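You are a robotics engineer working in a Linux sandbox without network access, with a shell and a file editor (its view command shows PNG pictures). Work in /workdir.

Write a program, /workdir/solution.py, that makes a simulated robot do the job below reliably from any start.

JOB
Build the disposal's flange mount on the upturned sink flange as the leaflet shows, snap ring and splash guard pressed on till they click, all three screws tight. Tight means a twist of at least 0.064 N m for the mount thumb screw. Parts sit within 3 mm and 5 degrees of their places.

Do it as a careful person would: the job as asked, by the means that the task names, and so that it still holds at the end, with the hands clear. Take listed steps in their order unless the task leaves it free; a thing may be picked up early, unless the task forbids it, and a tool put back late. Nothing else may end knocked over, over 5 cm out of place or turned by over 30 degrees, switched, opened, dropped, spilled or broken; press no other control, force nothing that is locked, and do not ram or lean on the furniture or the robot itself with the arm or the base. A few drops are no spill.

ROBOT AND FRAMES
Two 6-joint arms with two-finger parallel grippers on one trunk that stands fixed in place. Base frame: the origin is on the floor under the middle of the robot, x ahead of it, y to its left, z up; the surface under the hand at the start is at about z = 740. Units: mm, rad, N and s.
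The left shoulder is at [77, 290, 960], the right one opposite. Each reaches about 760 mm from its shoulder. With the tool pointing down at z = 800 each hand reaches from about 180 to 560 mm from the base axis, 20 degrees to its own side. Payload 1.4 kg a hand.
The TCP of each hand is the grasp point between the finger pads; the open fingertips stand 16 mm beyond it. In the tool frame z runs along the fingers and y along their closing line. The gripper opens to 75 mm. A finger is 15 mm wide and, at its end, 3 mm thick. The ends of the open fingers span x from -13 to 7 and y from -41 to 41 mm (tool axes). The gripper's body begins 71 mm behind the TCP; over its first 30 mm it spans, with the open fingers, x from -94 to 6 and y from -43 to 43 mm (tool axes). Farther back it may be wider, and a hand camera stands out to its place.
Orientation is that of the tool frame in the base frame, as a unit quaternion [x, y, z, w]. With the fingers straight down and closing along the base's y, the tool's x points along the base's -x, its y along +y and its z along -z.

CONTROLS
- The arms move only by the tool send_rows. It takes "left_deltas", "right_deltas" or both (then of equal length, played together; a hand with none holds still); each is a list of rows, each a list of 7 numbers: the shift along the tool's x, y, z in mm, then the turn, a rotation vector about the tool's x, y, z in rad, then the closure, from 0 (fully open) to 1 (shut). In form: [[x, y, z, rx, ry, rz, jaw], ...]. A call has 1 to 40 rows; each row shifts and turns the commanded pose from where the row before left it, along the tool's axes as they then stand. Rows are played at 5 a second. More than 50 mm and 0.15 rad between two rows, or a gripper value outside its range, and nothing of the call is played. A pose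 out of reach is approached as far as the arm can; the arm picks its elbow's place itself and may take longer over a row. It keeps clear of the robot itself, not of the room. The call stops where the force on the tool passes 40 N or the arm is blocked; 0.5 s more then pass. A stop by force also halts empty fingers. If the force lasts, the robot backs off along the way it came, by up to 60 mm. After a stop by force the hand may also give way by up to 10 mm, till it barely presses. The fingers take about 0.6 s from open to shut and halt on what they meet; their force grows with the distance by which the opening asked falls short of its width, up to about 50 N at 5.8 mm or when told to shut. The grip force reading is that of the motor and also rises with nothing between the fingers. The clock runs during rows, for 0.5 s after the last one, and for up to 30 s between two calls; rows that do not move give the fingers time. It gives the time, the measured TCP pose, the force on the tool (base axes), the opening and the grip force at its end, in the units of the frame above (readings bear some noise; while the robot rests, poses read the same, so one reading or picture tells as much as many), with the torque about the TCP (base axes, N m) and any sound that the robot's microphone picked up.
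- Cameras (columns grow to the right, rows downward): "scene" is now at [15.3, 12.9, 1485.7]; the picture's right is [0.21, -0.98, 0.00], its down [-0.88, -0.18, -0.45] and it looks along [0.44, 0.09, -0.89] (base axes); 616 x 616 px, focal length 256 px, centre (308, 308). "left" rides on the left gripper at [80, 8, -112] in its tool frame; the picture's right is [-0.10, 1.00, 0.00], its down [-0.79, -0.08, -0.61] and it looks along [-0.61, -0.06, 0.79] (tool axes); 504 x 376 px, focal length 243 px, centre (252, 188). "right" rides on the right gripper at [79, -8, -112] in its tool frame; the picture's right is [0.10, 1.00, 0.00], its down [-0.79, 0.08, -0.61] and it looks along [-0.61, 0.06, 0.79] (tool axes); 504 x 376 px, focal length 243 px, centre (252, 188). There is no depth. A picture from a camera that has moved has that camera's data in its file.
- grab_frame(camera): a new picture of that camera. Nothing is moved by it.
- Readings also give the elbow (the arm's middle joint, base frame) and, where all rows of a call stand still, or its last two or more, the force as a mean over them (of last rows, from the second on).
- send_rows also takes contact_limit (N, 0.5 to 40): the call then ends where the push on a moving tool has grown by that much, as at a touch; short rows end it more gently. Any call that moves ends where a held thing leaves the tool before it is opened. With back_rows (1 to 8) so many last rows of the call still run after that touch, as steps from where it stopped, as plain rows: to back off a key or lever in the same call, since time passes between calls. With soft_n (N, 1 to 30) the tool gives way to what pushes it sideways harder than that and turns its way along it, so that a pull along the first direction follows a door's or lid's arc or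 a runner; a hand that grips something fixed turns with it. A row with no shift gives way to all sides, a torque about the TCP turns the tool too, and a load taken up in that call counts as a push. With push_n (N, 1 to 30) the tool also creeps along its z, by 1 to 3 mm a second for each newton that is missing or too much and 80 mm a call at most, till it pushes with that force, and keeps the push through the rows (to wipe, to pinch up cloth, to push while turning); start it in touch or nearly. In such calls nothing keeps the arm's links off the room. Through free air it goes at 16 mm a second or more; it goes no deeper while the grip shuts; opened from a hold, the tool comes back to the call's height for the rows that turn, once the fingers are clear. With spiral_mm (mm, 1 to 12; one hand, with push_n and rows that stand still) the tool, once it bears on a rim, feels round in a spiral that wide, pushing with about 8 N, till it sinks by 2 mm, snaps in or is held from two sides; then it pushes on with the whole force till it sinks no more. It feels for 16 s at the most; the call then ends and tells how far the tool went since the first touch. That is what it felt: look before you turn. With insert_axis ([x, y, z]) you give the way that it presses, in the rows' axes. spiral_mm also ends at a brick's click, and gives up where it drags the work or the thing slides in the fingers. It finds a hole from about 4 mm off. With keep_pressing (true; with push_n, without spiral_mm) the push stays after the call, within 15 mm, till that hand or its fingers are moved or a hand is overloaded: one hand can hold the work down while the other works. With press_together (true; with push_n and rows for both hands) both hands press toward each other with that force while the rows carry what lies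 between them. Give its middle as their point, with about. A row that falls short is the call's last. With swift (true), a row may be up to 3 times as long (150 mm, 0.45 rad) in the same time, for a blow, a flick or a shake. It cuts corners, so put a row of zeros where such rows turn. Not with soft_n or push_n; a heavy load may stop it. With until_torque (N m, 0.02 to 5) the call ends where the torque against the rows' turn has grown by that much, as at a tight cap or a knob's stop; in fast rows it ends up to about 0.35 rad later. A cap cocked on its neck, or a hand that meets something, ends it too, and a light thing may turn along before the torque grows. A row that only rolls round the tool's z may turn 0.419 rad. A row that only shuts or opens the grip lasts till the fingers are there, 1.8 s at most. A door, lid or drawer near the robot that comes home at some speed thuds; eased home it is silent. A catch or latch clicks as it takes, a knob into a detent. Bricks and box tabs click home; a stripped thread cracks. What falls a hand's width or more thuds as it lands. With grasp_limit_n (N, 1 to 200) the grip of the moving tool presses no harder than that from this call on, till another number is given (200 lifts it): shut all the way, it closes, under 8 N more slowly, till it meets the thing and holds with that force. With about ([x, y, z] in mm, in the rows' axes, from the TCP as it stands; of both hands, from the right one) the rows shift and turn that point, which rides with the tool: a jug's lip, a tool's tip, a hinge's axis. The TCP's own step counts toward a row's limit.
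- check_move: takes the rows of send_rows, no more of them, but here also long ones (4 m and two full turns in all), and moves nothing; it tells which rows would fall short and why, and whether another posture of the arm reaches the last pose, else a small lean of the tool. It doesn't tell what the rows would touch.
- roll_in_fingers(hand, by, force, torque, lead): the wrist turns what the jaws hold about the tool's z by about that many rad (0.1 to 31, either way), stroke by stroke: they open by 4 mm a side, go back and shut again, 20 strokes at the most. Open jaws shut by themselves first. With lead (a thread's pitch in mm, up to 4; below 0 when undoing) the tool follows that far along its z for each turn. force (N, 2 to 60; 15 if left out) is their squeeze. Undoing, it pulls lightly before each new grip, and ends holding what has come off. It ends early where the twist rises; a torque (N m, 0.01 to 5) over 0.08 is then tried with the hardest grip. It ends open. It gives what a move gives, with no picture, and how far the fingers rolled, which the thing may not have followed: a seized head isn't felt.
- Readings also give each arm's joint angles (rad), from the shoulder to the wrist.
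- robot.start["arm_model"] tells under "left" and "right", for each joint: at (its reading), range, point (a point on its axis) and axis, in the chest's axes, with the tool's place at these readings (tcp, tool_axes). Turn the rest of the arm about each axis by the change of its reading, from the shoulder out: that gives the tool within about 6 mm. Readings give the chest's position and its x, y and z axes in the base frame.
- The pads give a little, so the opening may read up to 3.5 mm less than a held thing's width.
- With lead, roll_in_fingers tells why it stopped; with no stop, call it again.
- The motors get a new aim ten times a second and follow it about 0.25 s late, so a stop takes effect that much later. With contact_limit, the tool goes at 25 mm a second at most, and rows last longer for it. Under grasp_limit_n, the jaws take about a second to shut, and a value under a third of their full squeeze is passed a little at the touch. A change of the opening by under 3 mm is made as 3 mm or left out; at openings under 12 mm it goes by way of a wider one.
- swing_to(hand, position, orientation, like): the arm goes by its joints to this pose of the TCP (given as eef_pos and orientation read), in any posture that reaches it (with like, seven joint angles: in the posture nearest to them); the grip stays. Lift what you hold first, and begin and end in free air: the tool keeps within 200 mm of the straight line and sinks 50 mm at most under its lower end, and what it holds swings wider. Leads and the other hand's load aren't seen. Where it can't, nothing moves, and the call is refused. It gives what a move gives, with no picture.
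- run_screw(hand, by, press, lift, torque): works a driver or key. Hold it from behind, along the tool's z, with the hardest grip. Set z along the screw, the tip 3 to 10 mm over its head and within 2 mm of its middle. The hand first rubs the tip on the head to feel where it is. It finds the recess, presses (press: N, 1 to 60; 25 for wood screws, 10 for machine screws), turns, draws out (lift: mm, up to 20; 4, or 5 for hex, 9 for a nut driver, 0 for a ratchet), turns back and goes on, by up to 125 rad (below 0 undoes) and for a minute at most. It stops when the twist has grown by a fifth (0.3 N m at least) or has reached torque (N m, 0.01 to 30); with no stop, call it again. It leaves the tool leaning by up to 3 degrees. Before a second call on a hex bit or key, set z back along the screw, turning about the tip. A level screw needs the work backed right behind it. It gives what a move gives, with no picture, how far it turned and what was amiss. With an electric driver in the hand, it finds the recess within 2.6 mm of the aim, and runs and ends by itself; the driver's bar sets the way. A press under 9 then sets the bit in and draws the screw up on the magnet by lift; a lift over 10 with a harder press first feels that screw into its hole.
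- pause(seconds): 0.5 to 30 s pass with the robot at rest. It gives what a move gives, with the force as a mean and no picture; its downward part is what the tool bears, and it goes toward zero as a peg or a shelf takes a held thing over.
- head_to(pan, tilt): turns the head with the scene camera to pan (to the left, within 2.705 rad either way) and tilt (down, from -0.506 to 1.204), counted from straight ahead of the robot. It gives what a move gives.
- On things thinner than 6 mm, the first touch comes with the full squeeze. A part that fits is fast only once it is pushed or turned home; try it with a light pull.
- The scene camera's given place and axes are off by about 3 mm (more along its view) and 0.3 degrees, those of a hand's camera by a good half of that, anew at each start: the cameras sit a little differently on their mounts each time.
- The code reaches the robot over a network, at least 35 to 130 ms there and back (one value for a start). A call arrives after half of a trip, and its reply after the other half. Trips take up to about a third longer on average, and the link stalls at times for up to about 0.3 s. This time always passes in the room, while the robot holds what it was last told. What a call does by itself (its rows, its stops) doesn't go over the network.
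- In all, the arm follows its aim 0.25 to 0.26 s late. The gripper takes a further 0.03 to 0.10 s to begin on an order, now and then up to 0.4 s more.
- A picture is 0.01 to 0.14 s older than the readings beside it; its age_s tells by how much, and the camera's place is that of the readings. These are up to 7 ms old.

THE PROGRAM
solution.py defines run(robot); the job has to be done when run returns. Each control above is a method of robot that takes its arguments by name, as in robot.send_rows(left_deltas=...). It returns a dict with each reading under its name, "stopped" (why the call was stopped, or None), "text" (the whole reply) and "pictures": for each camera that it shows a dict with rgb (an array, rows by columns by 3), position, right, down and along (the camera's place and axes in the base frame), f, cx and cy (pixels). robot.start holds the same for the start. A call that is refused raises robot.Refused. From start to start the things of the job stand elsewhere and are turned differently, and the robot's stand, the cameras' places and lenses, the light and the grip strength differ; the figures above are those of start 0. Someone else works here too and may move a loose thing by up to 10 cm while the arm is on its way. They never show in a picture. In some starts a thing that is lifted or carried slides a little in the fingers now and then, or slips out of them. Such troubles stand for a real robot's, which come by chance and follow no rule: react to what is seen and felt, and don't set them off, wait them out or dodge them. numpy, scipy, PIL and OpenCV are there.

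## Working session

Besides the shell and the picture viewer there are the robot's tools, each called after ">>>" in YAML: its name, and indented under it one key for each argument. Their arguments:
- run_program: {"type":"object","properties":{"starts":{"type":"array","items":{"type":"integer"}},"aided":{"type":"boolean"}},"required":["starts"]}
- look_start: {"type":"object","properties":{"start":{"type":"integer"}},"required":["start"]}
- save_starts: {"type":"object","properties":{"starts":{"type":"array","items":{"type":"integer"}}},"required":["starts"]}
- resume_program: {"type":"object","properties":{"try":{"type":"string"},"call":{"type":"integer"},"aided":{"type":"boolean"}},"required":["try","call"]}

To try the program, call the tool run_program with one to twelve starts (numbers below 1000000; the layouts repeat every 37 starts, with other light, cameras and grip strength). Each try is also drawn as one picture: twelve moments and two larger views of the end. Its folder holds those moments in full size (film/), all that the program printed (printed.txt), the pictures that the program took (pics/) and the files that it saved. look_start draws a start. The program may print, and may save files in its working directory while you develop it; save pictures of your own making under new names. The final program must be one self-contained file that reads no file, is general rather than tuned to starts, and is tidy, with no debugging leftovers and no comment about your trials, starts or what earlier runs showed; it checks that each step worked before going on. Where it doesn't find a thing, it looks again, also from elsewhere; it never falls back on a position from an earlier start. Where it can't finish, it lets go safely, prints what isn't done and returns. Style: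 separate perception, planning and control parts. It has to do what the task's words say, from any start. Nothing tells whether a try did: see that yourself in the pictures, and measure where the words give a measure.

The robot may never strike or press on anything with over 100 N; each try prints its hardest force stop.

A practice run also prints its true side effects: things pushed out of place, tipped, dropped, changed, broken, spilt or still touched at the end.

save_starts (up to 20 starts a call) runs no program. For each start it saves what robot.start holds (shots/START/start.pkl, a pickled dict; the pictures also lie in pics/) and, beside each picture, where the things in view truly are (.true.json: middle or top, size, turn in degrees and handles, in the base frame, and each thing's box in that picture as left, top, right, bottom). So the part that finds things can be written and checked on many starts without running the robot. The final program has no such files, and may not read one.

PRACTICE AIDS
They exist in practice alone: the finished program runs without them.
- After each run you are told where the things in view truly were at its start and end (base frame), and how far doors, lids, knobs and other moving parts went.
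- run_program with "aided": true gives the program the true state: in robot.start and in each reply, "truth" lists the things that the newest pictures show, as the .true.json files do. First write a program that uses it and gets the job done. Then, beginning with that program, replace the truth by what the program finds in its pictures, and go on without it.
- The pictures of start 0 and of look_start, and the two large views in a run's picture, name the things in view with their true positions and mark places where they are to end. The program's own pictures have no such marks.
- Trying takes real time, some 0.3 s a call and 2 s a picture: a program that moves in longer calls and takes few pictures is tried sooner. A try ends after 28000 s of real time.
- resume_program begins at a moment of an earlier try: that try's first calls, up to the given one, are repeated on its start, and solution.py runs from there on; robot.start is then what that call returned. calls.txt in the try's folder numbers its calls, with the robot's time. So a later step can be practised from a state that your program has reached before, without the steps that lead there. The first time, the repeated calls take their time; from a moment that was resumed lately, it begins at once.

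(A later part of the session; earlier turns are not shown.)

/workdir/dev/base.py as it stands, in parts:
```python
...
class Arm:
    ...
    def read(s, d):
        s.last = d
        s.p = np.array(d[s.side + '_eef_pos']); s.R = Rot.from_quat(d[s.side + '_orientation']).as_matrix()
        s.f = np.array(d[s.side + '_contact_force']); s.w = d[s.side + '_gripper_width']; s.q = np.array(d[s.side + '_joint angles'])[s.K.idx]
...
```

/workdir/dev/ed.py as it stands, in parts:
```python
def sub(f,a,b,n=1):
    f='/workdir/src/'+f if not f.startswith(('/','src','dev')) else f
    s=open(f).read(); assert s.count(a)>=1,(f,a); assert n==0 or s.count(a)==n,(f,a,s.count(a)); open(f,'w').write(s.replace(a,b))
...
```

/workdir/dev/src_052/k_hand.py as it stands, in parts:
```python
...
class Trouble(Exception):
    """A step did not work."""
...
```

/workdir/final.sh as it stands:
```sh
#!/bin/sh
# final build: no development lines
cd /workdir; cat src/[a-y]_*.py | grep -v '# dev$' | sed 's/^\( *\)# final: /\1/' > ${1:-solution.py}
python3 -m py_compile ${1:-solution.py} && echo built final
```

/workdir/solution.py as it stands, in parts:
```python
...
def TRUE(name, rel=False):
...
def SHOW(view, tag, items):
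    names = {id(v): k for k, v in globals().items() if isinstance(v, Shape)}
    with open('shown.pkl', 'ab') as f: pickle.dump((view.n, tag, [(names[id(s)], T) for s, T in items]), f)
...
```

```bash
cd /workdir && cat src/g_arm.py src/k_hand.py; grep -h "pull" runs/05[123]_start*/out.txt | grep -v "pull \[0. 0. 0.\]" | head -80
```

```text
# ======================================================================
# Planning: the arm's model
# ======================================================================

def twist(axis, point, angle):
    matrix = rotation(axis * angle)
    return pose(matrix, point - matrix @ point)


class Kinematics:
    """One arm as its motors read it: a turret, three joints in a plane, and a wrist."""

    def __init__(self, model, chest):
        self.moving = [i for i, axis in enumerate(model["axis"]) if norm(axis) > 0.5]
        self.rest, self.limits, points, axes = (np.array(model[k], float)[self.moving]
                                                for k in ("at", "range", "point", "axis"))
        self.points, self.axes = points + chest, axes / np.linalg.norm(axes, axis=1, keepdims=True)
        self.tool = pose(Rotation.from_matrix(np.array(model["tool_axes"]).T).as_matrix(),
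                         np.array(model["tcp"]) + chest)
        self.base = self.points[0]
        along = np.linalg.lstsq(np.c_[self.axes[4], -self.axes[5]], self.points[5] - self.points[4], rcond=None)[0]
        wrist = self.points[4] + along[0] * self.axes[4]
        self.wrist = apply(inverse(self.tool), wrist)
        self.ahead = np.cross(self.axes[1], UP)
        chain = np.diff([*self.points[:4], wrist], axis=0)
        self.links = chain @ self.ahead + 1j * chain[:, 2]

    def forward(self, joints):
        """The tool's pose, and a point on each joint's axis with that axis."""
        frame, points, axes = np.eye(4), [], []
        for point, axis, angle in zip(self.points, self.axes, joints - self.rest):
            points.append(apply(frame, point))
            axes.append(frame[:3, :3] @ axis)
            frame = frame @ twist(axis, point, angle)
        return frame @ self.tool, np.array(points), np.array(axes)

    def solve(self, target):
        """The joint angles for a pose with the elbow up, or None beyond the arm's length."""
        wrist = apply(target, self.wrist) - self.base
        heading = math.atan2(wrist[1], wrist[0])
        ahead = np.array([math.cos(heading), math.sin(heading), 0])
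        pointing, resting = target[:3, 2], self.tool[:3, 2]
        pitch = -np.angle(complex(pointing @ ahead, pointing[2]) / complex(resting @ self.ahead, resting[2]))
        span = complex(wrist @ ahead, wrist[2]) - self.links[0] - self.links[3] * np.exp(-1j * pitch)
        upper, fore, length = abs(self.links[1]), abs(self.links[2]), abs(span)
        if not 30 < length < upper + fore - 0.01:
            return None
        raised = np.angle(span) + math.acos((upper ** 2 + length ** 2 - fore ** 2) / (2 * upper * length))
        shoulder = -wrap(raised - np.angle(self.links[1]))
        elbow = -wrap(np.angle((span - upper * np.exp(1j * raised)) / self.links[2])) - shoulder
        turret = wrap(heading - math.atan2(self.ahead[1], self.ahead[0])) * self.axes[0, 2]
        left = rotation(self.axes[1] * -pitch) @ rotation(self.axes[0] * -turret) @ target[:3, :3]
        swing = math.atan2(np.cross(resting, left[:, 2]) @ self.axes[4], resting @ left[:, 2])
        roll = rotation_vector(rotation(self.axes[4] * -swing) @ left @ self.tool[:3, :3].T) @ self.axes[5]
        joints = self.rest + [turret, shoulder, elbow, pitch - shoulder - elbow, swing, roll]
        joints[5] = wrap(joints[5])
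        return joints

    def margin(self, joints):
        """How far the joints are from their limits and the elbow from being straight."""
        if joints is None:
            return -1.0
        return min((joints - self.limits[:, 0]).min(), (self.limits[:, 1] - joints).min(), joints[2] - 0.3)


class Calibration:
    """Learns where the tool truly is from pictures of the board, which lies level on the table.

    Unknown are the joints' zeros, the wrist's sag, the shoulder's pose, the camera's mount and the board's place.
    """

    SPREAD = np.array([0.005, 0.02, 0.02, 0.05, 0.05, 0.025, 0.007, 0.007,
                       3, 3, 5, 0.008, 0.012, 0.002, 0.6, 0.6, 0.8, 0.002, 0.002, 0.002])
    EXPECTED = np.array([0, 0.018, -0.01, 0, 0, 0, 0.011, 0.019, 0, 0, 0, 0, -0.012, 0, 0, 0, 0, 0, 0, 0])
    SLACK = np.array([0.0033, 0.0005, 0, 0.0002, 0.0008, 0.0008])
    NOISE = np.diag(np.array([0.8, 0.8, 1.2, 0.003, 0.003, 0.003]) ** 2)

    def __init__(self, kinematics, mount):
        self.kinematics, self.mount = kinematics, mount
        self.forget()

    def forget(self):
        self.values, self.sightings, self.board, self.misfit = self.EXPECTED.copy(), [], None, 0.0

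    def _model(self, joints, way):
        tool, points, axes = self.kinematics.forward(joints)
        weight = np.cross(apply(tool, (-35, 0, -100)) - points[3:5], (0, 0, -0.01))
        load = (weight * axes[3:5]).sum(1)
        angles = self.values[:6] - self.SLACK * way
        angles[3:5] += self.values[6:8] * load
        error = shift(*self.values[8:11]) @ twist(self.values[11:14], points[0], 1.0)
        for axis, point, angle in zip(axes, points, angles):
            error = error @ twist(axis, point, angle)
        return error @ tool, points, axes, load

    def tool(self, joints, way=0.0):
        """The tool's true pose; way tells, from -1 to 1, in which direction each motor last pulled."""
        return self._model(joints, way)[0]

    def camera(self, tool):
        return tool @ nudged(self.mount, self.values[14:20])

    def joints_for(self, target, way=0.0, passes=3):
        """The joint angles that truly bring the tool to a pose, or None."""
        joints = self.kinematics.solve(target)
        for _ in range(passes):
            if joints is None:
                return None
            joints = self.kinematics.solve(
                self.kinematics.forward(joints)[0] @ inverse(self.tool(joints, way)) @ target)
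        return joints

    def learn(self, joints, way, fit):
        """Takes in a fit of the board, seen at these joint angles."""
        covariance = 3 * np.linalg.inv(fit.information + 1e-4 * np.eye(6)) + self.NOISE
        if self.board is None:
            self.board = level(*fit.frame[:2, 3], TABLE, yaw_of(fit.frame))
        self.sightings.append((joints, way, inverse(fit.view.camera) @ fit.frame, np.linalg.inv(covariance)))
        for robust in (False, False, True, True):
            self._improve(robust)

    def agree_with(self, other):
        """Shifts this arm's idea of the table to the other arm's, unless the board was moved in between."""
        gap = other.board[:3, 3] - self.board[:3, 3]
        if norm(gap) < 45:
            self.values[8:11] += gap
            self.board = shift(*gap) @ self.board

    def _improve(self, robust):
        count = len(self.values)
        normal = np.diag(np.r_[1 / self.SPREAD ** 2, 1e-6, 1e-6, 1e-6])
        pull = np.r_[(self.EXPECTED - self.values) / self.SPREAD ** 2, 0, 0, 0]
        self.misfit = norm((self.EXPECTED - self.values) / self.SPREAD) ** 2
        for joints, way, seen, weight in self.sightings:
            tool, points, axes, load = self._model(joints, way)
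            camera = self.camera(tool)
            frame = camera @ seen
            miss, place, slope = offset(frame, self.board), frame[:3, 3], np.zeros((6, count + 3))
            slope[:, :6] = np.c_[np.cross(axes, place - points), axes].T
            slope[:, 6:8] = slope[:, 3:5] * load
            for first, basis, pivot in ((8, np.eye(3), points[0]), (14, tool[:3, :3].T, camera[:3, 3])):
                slope[:3, first:first + 3] = basis.T
                slope[:, first + 3:first + 6] = np.c_[np.cross(basis, place - pivot), basis].T
            slope[[0, 1, 5], [count, count + 1, count + 2]] = -1
            self.misfit += miss @ weight @ miss
            if robust:
                weight = weight / (1 + miss @ weight @ miss / 20)
            normal += slope.T @ weight @ slope
            pull -= slope.T @ weight @ miss
        step = np.linalg.solve(normal, pull)
        self.values = self.values + step[:count]
        self.board = nudged(self.board, np.r_[step[count:count + 2], 0, 0, 0, step[-1]])


# ======================================================================
# Control: one hand
# ======================================================================

class Trouble(Exception):
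    """A step did not work."""


class OutOfReach(Trouble):
    """The arm cannot take a pose."""


class Hand:
    """Moves one tool to true poses, allowing for the arm's errors, friction and give."""

    LAG = np.array([4.5, 11, 9, 6, 8, 7]) / 1000
    STIFFNESS = np.array([80, 80, 80, 10, 10, 10]) * 1000

    def __init__(self, robot, side):
        self.robot, self.side, self.sign = robot, side, 1 if side == "left" else -1
        self.kinematics = Kinematics(robot.start["arm_model"][side], np.array(robot.start["chest position"]))
        self._read(robot.start)
        self.aim, self.closure, self.report = self.reading, 1 - min(self.opening, 75) / 75, ""
        self.way, self.sag, self.load = np.zeros(6), np.zeros(6), None
        picture = robot.start["pictures"][side]
        axes = Rotation.from_matrix(np.c_[picture["right"], picture["down"], picture["along"]]).as_matrix()
        self.calibration = Calibration(self.kinematics, inverse(self.reading) @ pose(axes, picture["position"]))
        self.arm = Arm(self.kinematics, self.calibration)

    def _read(self, reply):
        self.reading = pose(Rotation.from_quat(reply[self.side + "_orientation"]).as_matrix(),
                            reply[self.side + "_eef_pos"])
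        self.opening = reply[self.side + "_gripper_width"]
        self.force = np.array(reply[self.side + "_contact_force"])
        self.posture = [float(angle) for angle in reply[self.side + "_joint angles"]]
        self.joints = self.kinematics.solve(self.reading)
        if self.joints is None:
            self.joints = np.array(self.posture)[self.kinematics.moving]

    @property
    def tool(self):
        return self.calibration.tool(self.joints, self.way)

    def look(self):
        """A picture, taken once the arm has stopped swaying."""
        for _ in range(6):
            before = self.reading
            self._read(self.robot.pause(seconds=0.5))
            if norm(offset(self.reading, before)[:3]) < 0.5:
                break
            LOG('      sway', offset(self.reading, before)[:3])  # dev
        picture = self.robot.grab_frame(camera=self.side)["pictures"][self.side]
        view = View(picture, self.calibration.camera(self.tool), self.side, self.opening)
        KEEP(self, view)  # dev
        return view

    def joints_for(self, target, way=None):
        joints = self.calibration.joints_for(target, self.way if way is None else way)
        if self.kinematics.margin(joints) < 0:
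            raise OutOfReach(f"the {self.side} hand cannot reach {target[:3, 3].round()}")
        return joints

    def send(self, aims, rest=0, **options):
        """Plays rows through these aims, which are poses as the motors read them; tells whether all were played."""
        rows, last, pace = [], self.aim, 2.5 if options.get("swift") else 1
        for aim in aims:
            start, change = last, offset(aim, last)
            parts = math.ceil(max(1e-6, norm(change[:3]) / 45, norm(change[3:]) / 0.148) / pace)
            for part in range(1, parts + 1):
                point = nudged(start, change * part / parts)
                step, last = inverse(last) @ point, point
                rows.append([*map(float, step[:3, 3]), *map(float, rotation_vector(step)), float(self.closure)])
        rows += [[0, 0, 0, 0, 0, 0, float(self.closure)]] * rest
        self.report = ""
        for first in range(0, len(rows), 40):
            reply = self.robot.send_rows(**{self.side + "_deltas": rows[first:first + 40]}, **options)
            self._read(reply)
            self.report += reply["text"]
            if reply["stopped"] or "out of reach" in reply["text"]:
                self.aim, self.sag = self.reading, np.zeros(6)
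                self.renew_aim()
                return False
        self.aim = last
        return True

    def renew_aim(self):
        """Gives the arm its aim anew, as a stop of either hand resets the aims of both."""
        try:
            self._read(self.robot.swing_to(hand=self.side, position=self.aim[:3, 3].tolist(), like=self.posture,
                                           orientation=Rotation.from_matrix(self.aim[:3, :3]).as_quat().tolist()))
        except self.robot.Refused:
            pass

    def _give(self, joints, force, point):
        """How far the soft joints give when the tool exerts a force at a point."""
        tool, points, axes = self.kinematics.forward(joints)
        return np.cross(axes, apply(tool, point) - points) @ force / self.STIFFNESS

    def _aim_for(self, joints):
        lift = self._give(joints, self.load.part.weight * UP, self.load.held[:3, 3]) if self.load else 0
        return self.kinematics.forward(joints + self.LAG * self.way + self.sag + lift)[0]

    def _insist(self, played):
        if played:
            return
        if "out of reach" in self.report:
            self.arm.clearance += 4
            raise OutOfReach(f"the {self.side} hand fell short")
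        raise Trouble(f"the {self.side} hand was stopped")

    def follow(self, path, rest=1, **options):
        """Moves through joint angles, each motor leading by what its friction takes."""
        aims, farthest = [], self.joints
        for joints in path:
            change = joints - farthest
            moving = (change * self.way > 0) | (np.abs(change) > 0.002)
            self.way, farthest = np.where(moving, np.sign(change), self.way), np.where(moving, joints, farthest)
            aims.append(self._aim_for(joints))
        return self.send(aims, rest, **options)

    def move(self, *targets, stride=25.0):
        """Goes straight from pose to pose."""
        path = []
        for start, target in zip((self.tool, *targets), targets):
            change = offset(target, start)
            count = max(1, math.ceil(norm(change[:3]) / stride), math.ceil(norm(change[3:]) * 250 / stride))
            path += [self.joints_for(nudged(start, change * k / count)) for k in range(1, count + 1)]
        self._insist(self.follow(path))

    def rise(self, height, stride=25.0):
        """Goes up by a height, and toward the robot as far as the arm's length makes it."""
        above = shift(0, 0, height) @ self.tool
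        if self.kinematics.margin(self.calibration.joints_for(above, self.way)) < 0.02:
            above = self.arm.within_reach(above)
        if above is None:
            raise OutOfReach(f"the {self.side} hand cannot rise")
        self.move(above, stride=stride)

    def lift_to(self, height):
        if self.tool[2, 3] < height - 5:
            self.rise(height - self.tool[2, 3])

    def swing(self, target, stride=25.0):
        """Goes to a pose by the joints, never sinking under the lower end, and bowing out round the robot's body."""
        start, goal, first = self.joints, self.joints_for(target), self.tool
        count = max(1, math.ceil(norm(target[:3, 3] - first[:3, 3]) / stride),
                    math.ceil(np.abs(goal - start).max() * 250 / stride))
        outline = np.vstack([hand_points(self.opening), *([self.load.outline] if self.load else [])])
        room = min(22, self.arm.body_gap(start, outline), self.arm.body_gap(goal, outline)) - 2

        def waypoint(share, bow):
            joints = start + (goal - start) * share
            frame = shift(bow * math.sin(math.pi * share), 0, 0) @ self.calibration.tool(joints)
            frame[2, 3] = max(frame[2, 3], min(first[2, 3], target[2, 3]))
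            moved = self.calibration.joints_for(frame)
            return moved if self.kinematics.margin(moved) > 0 else joints

        for bow in range(0, 101, 20):
            path = [waypoint(k / count, bow) for k in range(1, count)]
            if all(self.arm.body_gap(joints, outline) > room for joints in path):
                break
        if bow: LOG('      bow', bow)  # dev
        self._insist(self.follow(path + [goal]))

    def travel(self, target, height=PASSING):
        """Goes up to a clear height, across, and down to a pose."""
        self.lift_to(height)
        above = shift(0, 0, max(0.0, height - target[2, 3])) @ target
        if self.kinematics.margin(self.calibration.joints_for(above, self.way)) < 0.02:
            above = self.arm.within_reach(above)
        if above is None:
            raise OutOfReach(f"the {self.side} hand cannot reach {target[:3, 3].round()}")
        self.swing(above)
        if not np.allclose(above, target):
            self.move(target)

    def settle(self, target, tolerance=0.5, run_up=15.0, tries=5, point=(0, 0, 0)):
        """Comes down on a pose again and again, till the given point of the tool stops on its mark."""
        change = self.joints_for(target) - self.joints_for(shift(0, 0, run_up) @ target)
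        way = np.where(np.abs(change) > 0.004, np.sign(change), [1, 1, -1, -1, 1, 1])
        goal = self.joints_for(target, way)
        start = goal - way * np.maximum(np.abs(change), [0.012, 0.025, 0.025, 0.02, 0.02, 0.02])
        for attempt in range(tries):
            lifted = shift(0, 0, max(0.0, target[2, 3] + run_up / 2 - self.tool[2, 3])) @ self.tool
            self._insist(self.follow([self.joints_for(lifted), start - 0.004 * way]))
            self.way = way
            self._insist(self.send([self._aim_for(start + (goal - start) * k / 3) for k in range(4)], 1))
            self.sag = self.sag + (goal - self.joints) / min(3.0, attempt + 1.3)
            self.sag /= max(1.0, np.abs(self.sag).max() / 0.025)
            miss = apply(self.tool, point) - apply(target, point)
            LOG('      settle', attempt, 'miss', miss, 'f', self.force, 'sag', self.sag * 1000)  # dev
            if norm(miss[:2]) < tolerance and abs(miss[2]) < 2 * tolerance:
                return

    def bear(self, targets, forces, rest=1):
        """Leans on poses with forces, by aiming as far beyond them as the soft joints give."""
        path = [self.joints_for(target) for target in targets]
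        return self.send([self.kinematics.forward(joints + self._give(joints, force, TIP))[0]
                          for joints, force in zip(path, forces)], rest)

    def grip(self, opening, force=200):
        self.closure, self.sag = 1 - opening / 75, np.zeros(6)
        self.send([], 1, grasp_limit_n=force)

    def park(self):
        home = pose(DOWN, (290, self.sign * 330, 960))
        if norm(self.tool[:3, 3] - home[:3, 3]) > 40:
            self.travel(home)
  65    pull [-43.3 -25.   -0. ]
  91    pulled [-45.48 -29.32   1.42]
  65    pull [-43.3 -25.   -0. ]
  90    pulled [-44.14 -29.93   1.23]
  65    pull [-43.3  25.   -0. ]
  88    pulled [-40.75  22.8    0.68]
  66    pull [-38.97  22.5   -0.  ]
  65    pull [-28.19  10.26  -0.  ]
  78    pull [-86.6  50.   -0. ]
 111    pulled [-84.67  50.5    0.43]
  65    pull [-51.68 -18.81  -0.  ]
  91    pulled [-49.2  -17.42   0.79]
  66    pull [-79.87 -29.07  -0.  ]
  95    pulled [-76.15 -27.83   1.05]
  65    pull [-42.29 -15.39  -0.  ]
  89    pulled [-39.41 -15.4    0.91]
  67    pull [-73.61 -42.5   -0.  ]
  99    pulled [-69.45 -43.14   1.13]
  66    pull [-85.  -0.  -0.]
  97    pulled [-81.49   1.03   0.11]
  70    pull [-43.3  25.   -0. ]
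  93    pulled [-41.13  21.54   0.65]
  67    pull [-70.48  25.65  -0.  ]
  66    pull [-60.  -0.  -0.]
  93    pulled [-60.1   -1.71   0.74]
  65    pull [-46.98 -17.1   -0.  ]
  87    pulled [-46.82 -15.48   1.02]
  65    pull [-47.63 -27.5   -0.  ]
  88    pulled [-49.03 -26.42   0.52]
  66    pull [-46.98 -17.1   -0.  ]
  91    pulled [-45.84 -14.43   1.17]
```

View /workdir/runs/053_start124/film.png

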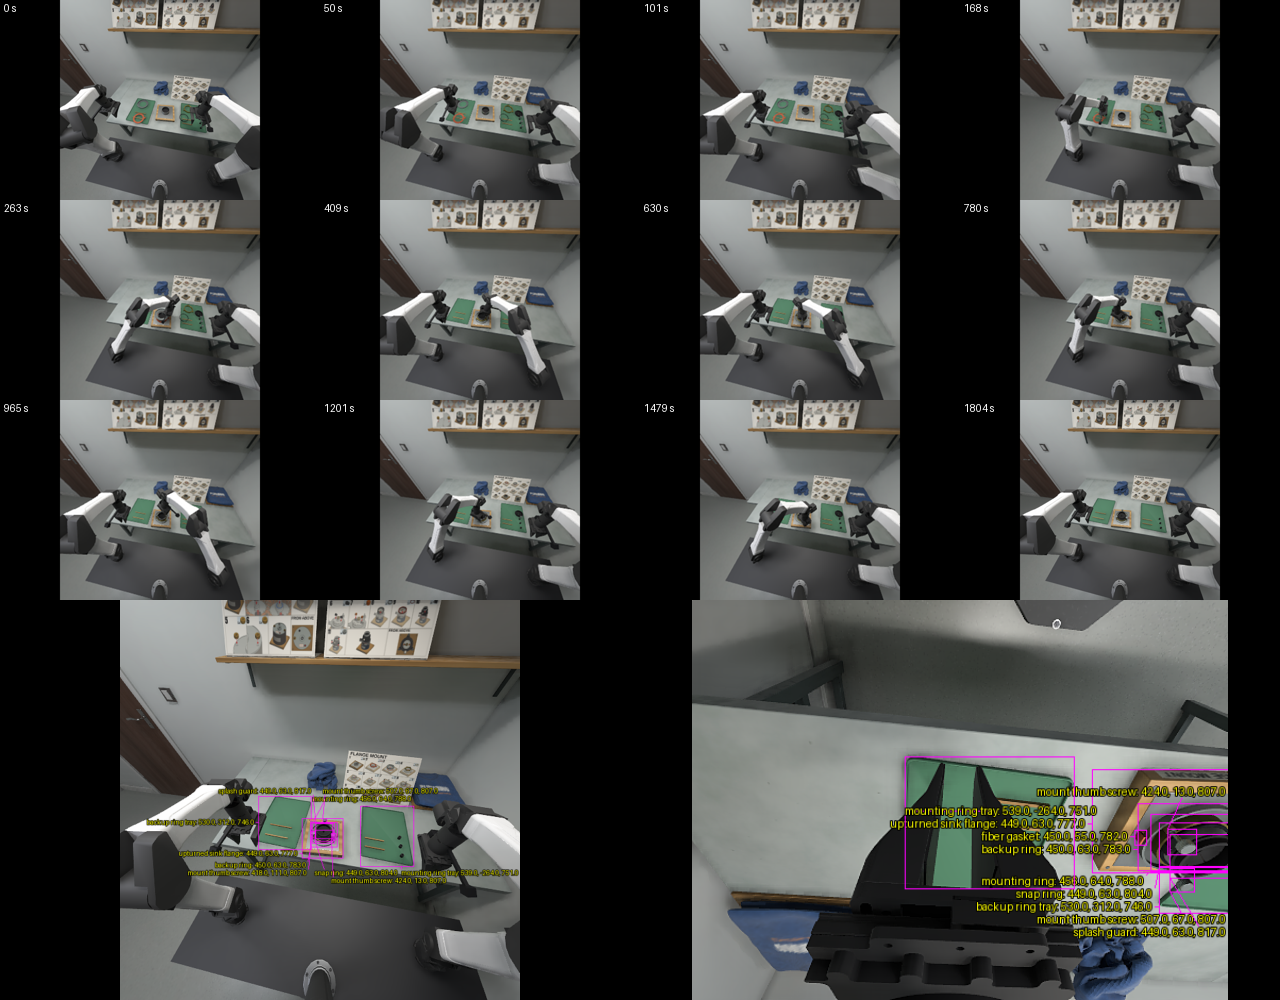

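```bash
cd /workdir && ls runs/053_start124 | grep -v -E '^(p|ck)[0-9]+\.pkl' ; ls runs/053_start124/film; sed -n 1,200p runs/053_start124/out.txt | grep -n -E "pull|TROUBLE|neck|board sup" | head -40; df -h /workdir | tail -1
```

```text
calls.txt
film
film.png
out.txt
pics
printed.txt
shown.pkl
solution.py
00_0s.png
01_50s.png
02_101s.png
03_168s.png
04_263s.png
05_409s.png
06_630s.png
07_780s.png
08_965s.png
09_1201s.png
10_1479s.png
11_1804s.png
3:   8       board sup 0.91 merit 0.91 [527.9 78.0 731.6 | yaw 4.9 tilt 1.9,-6.1] TRUE (526 33 740 y-86 t0)
4:  11       board sup 0.93 merit 0.93 [526.5 60.8 723.3 | yaw 5.5 tilt 2.8,-5.2] TRUE (526 33 740 y-86 t0)
6:  14       board sup 0.92 merit 0.92 [546.5 31.8 740.6 | yaw 4.6 tilt -0.0,-1.1] TRUE (526 33 740 y-86 t0)
8:  17       board sup 0.89 merit 0.81 [545.6 21.9 739.7 | yaw 2.9 tilt -0.1,-0.1] TRUE (526 33 740 y-86 t0)
10:  20       board sup 0.91 merit 0.91 [546.9 20.1 740.9 | yaw 2.8 tilt -0.2,-0.4] TRUE (526 33 740 y-86 t0)
13:  24       board sup 0.96 merit 0.96 [545.1 22.4 739.5 | yaw 2.8 tilt -0.1,-0.2] TRUE (526 33 740 y-86 t0)
24:  42       board sup 0.91 merit 0.91 [526.3 31.3 738.1 | yaw 3.2 tilt 1.3,-0.1] TRUE (526 33 740 y-86 t0)
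25:  45       board sup 0.95 merit 0.95 [527.6 31.9 738.2 | yaw 3.3 tilt 0.8,-0.3] TRUE (526 33 740 y-86 t0)
27:  48       board sup 0.93 merit 0.93 [532.3 28.6 738.6 | yaw 3.1 tilt 0.2,0.4] TRUE (526 33 740 y-86 t0)
29:  51       board sup 0.87 merit 0.76 [531.5 33.2 740.5 | yaw 4.0 tilt 0.1,-0.1] TRUE (526 33 740 y-86 t0)
32:  55       board sup 0.90 merit 0.90 [531.5 32.6 739.8 | yaw 3.7 tilt -0.2,0.5] TRUE (526 33 740 y-86 t0)
34:  58       board sup 0.87 merit 0.87 [532.6 33.3 740.1 | yaw 3.8 tilt -0.1,-0.1] TRUE (526 33 740 y-86 t0)
57:  67    pull [-70.48  25.65  -0.  ]
59:  75       board sup 0.93 merit 0.81 [469.3 52.1 740.8 | yaw -87.3 tilt -0.0,-0.2] TRUE (448 63 740 y-86 t0)
60:  75 TROUBLE the sink flange is no longer where it was bring_board
61:  80       board sup 0.90 merit 0.90 [470.2 54.0 740.6 | yaw -87.4 tilt 0.3,-0.0] TRUE (448 63 740 y-86 t0)
62:  80    pull [0. 0. 0.]
79: 111       board sup 0.85 merit 0.67 [468.3 51.6 741.5 | yaw -87.3 tilt 0.0,-0.0] TRUE (448 63 740 y-86 t0)
89: 126       board sup 0.87 merit 0.84 [469.0 51.8 741.2 | yaw -87.1 tilt -0.2,0.2] TRUE (448 63 740 y-86 t0)
92: 126    pull [0. 0. 0.]
111: 164       board sup 0.85 merit 0.64 [469.7 50.9 740.7 | yaw -87.4 tilt 0.0,0.3] TRUE (448 63 740 y-86 t0)
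129: 191       board sup 0.86 merit 0.84 [468.6 51.1 741.0 | yaw -87.2 tilt -0.2,0.1] TRUE (448 63 740 y-86 t0)
132: 191    pull [0. 0. 0.]
146: 220       board sup 0.85 merit 0.71 [469.1 50.8 741.3 | yaw -85.9 tilt -0.0,-0.4] TRUE (448 63 740 y-86 t0)
156: 234       board sup 0.89 merit 0.86 [469.6 50.5 740.7 | yaw -85.9 tilt 0.0,-0.3] TRUE (448 63 740 y-86 t0)
160: 234    pull [0. 0. 0.]
176: 265       board sup 0.91 merit 0.90 [469.7 50.9 740.4 | yaw -86.1 tilt -0.1,-0.1] TRUE (448 63 740 y-86 t0)
/dev/vda        252G   13G   69G  17% /
```

```bash
cd /workdir && rm -rf dev/src_053 && cp -r src dev/src_053 && ./final.sh && wc -l solution.py && python3 - <<'EOF'
import ast,re,collections,builtins
s=open('solution.py').read(); t=ast.parse(s)
loads=collections.Counter(); defs=[]
for n in ast.walk(t):
    if isinstance(n,ast.Name) and isinstance(n.ctx,ast.Load): loads[n.id]+=1
    if isinstance(n,ast.Attribute) and isinstance(n.ctx,ast.Load): loads[n.attr]+=1
    if isinstance(n,(ast.FunctionDef,ast.ClassDef)): defs.append(n.name)
    if isinstance(n,ast.Name) and isinstance(n.ctx,ast.Store): defs.append(n.id)
    if isinstance(n,ast.Attribute) and isinstance(n.ctx,ast.Store): defs.append(n.attr)
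    if isinstance(n,(ast.Import,ast.ImportFrom)): defs+= [a.asname or a.name for a in n.names]
    if isinstance(n,ast.arg): defs.append(n.arg)
print('never read:',sorted({d for d in defs if not loads[d] and not d.startswith('_')}))
names={n.id for n in ast.walk(t) if isinstance(n,ast.Name) and isinstance(n.ctx,ast.Load)}
print('undefined:',sorted(names-set(defs)-set(dir(builtins))-{h.name for h in ast.walk(t) if isinstance(h,ast.ExceptHandler)}))
# locals / args unused per function
for f in ast.walk(t):
    if isinstance(f,ast.FunctionDef):
        st={n.id for n in ast.walk(f) if isinstance(n,ast.Name) and isinstance(n.ctx,ast.Store)}|{a.arg for a in f.args.args}
        ld={n.id for n in ast.walk(f) if isinstance(n,ast.Name) and isinstance(n.ctx,ast.Load)}
        u=[x for x in st-ld if not x.startswith('_') and x!='self']
        if u: print(f.name,u)
print(max(map(len,s.split('\n'))), re.findall(r'LOG|SHOW|TRUE|truth|open\(|pickle|# dev|Spy',s))
EOF
tail -22 solution.py; grep -n "#" solution.py | grep -v "=====" 
```

```text
built final
2231 solution.py
never read: []
undefined: []
120 []
                if self.setbacks == tries:
                    raise

    def finish(self):
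        """Lets go of any load and takes both hands away."""
        for action in (self.recover, lambda: self.load and self.put_back(), *(hand.park for hand in self.hands)):
            try:
                action()
            except Trouble as trouble:
                print("While clearing away:", trouble)


def run(robot):
    job = Job(robot)
    steps = job.steps()
    for index, (name, step) in enumerate(steps):
        try:
            job.attempt(step)
        except Trouble as trouble:
            print(f"Stopped: {trouble}. Not done:", "; ".join(name for name, _ in steps[index:]))
            break
    job.finish()
17:# Geometry
95:# Perception: what the things look like
98:# How an edge differs from its outside, in brightness, warmth and greenness.
101:# An edge counts always, where its wall faces the camera, or where it faces away.
336:# Perception: pictures and edge fits
339:# The left hand's outline in its own picture, with the jaws open and shut.
503:# Perception: finding things
853:# Planning: the arm's model
1007:# Planning: grasps, viewpoints and paths
1351:# Control: one hand
1557:# Control: looking round and moving parts
1882:# The job
```

```bash
cd /workdir && python3 - <<'EOF'
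exec(open('dev/ed.py').read())
sub('k_hand.py','''            reply = self.robot.send_rows(**{self.side + "_deltas": rows[first:first + 40]}, **options)
''','''            try:
                reply = self.robot.send_rows(**{self.side + "_deltas": rows[first:first + 40]}, **options)
            except self.robot.Refused as refusal:
                raise Trouble(f"a move of the {self.side} hand was refused") from refusal
''')
EOF
./final.sh && awk 'length>120' solution.py | wc -l && md5sum solution.py
cat > dev/judge.py <<'EOF'
"""judge the end truth lines pasted in a file"""
import re,sys,math
def wrap(a,p): return (a+p/2)%p-p/2
for l in open(sys.argv[1]):
    if not l.strip(): continue
    tag,l=l.split(':',1); T={}
    for n,x,y,z,w in re.findall(r'([a-z ]+) middle \[(\S+), (\S+), (\S+)\], turned (\S+) degrees',l): T.setdefault(n.strip(),[]).append(tuple(map(float,(x,y,z,w))))
    f=T['upturned sink flange'][0]; o=[]
    for n,off,z,p in (('fiber gasket',(8,0),782,360),('backup ring',(0,0),783,0),('mounting ring',(0,6.5),788,120),('snap ring',(1,0),804,360),('splash guard',(0,0),817,45)):
        t=T[n][0]; a=math.radians(t[3]); cx=t[0]-off[0]*math.cos(a)+off[1]*math.sin(a); cy=t[1]-off[0]*math.sin(a)-off[1]*math.cos(a)
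        o.append((n[:6],round(math.hypot(cx-f[0],cy-f[1]),1),t[2]-z,wrap(t[3]-f[3],p) if p else 0))
    print(tag,o,[(round(math.hypot(t[0]-f[0],t[1]-f[1])-56.7,1),t[2]-807) for t in T['mount thumb screw']])
EOF
```

```text
built final
0
ab4bc624a85a5b672b4f5434c3b56e7b  solution.py
```

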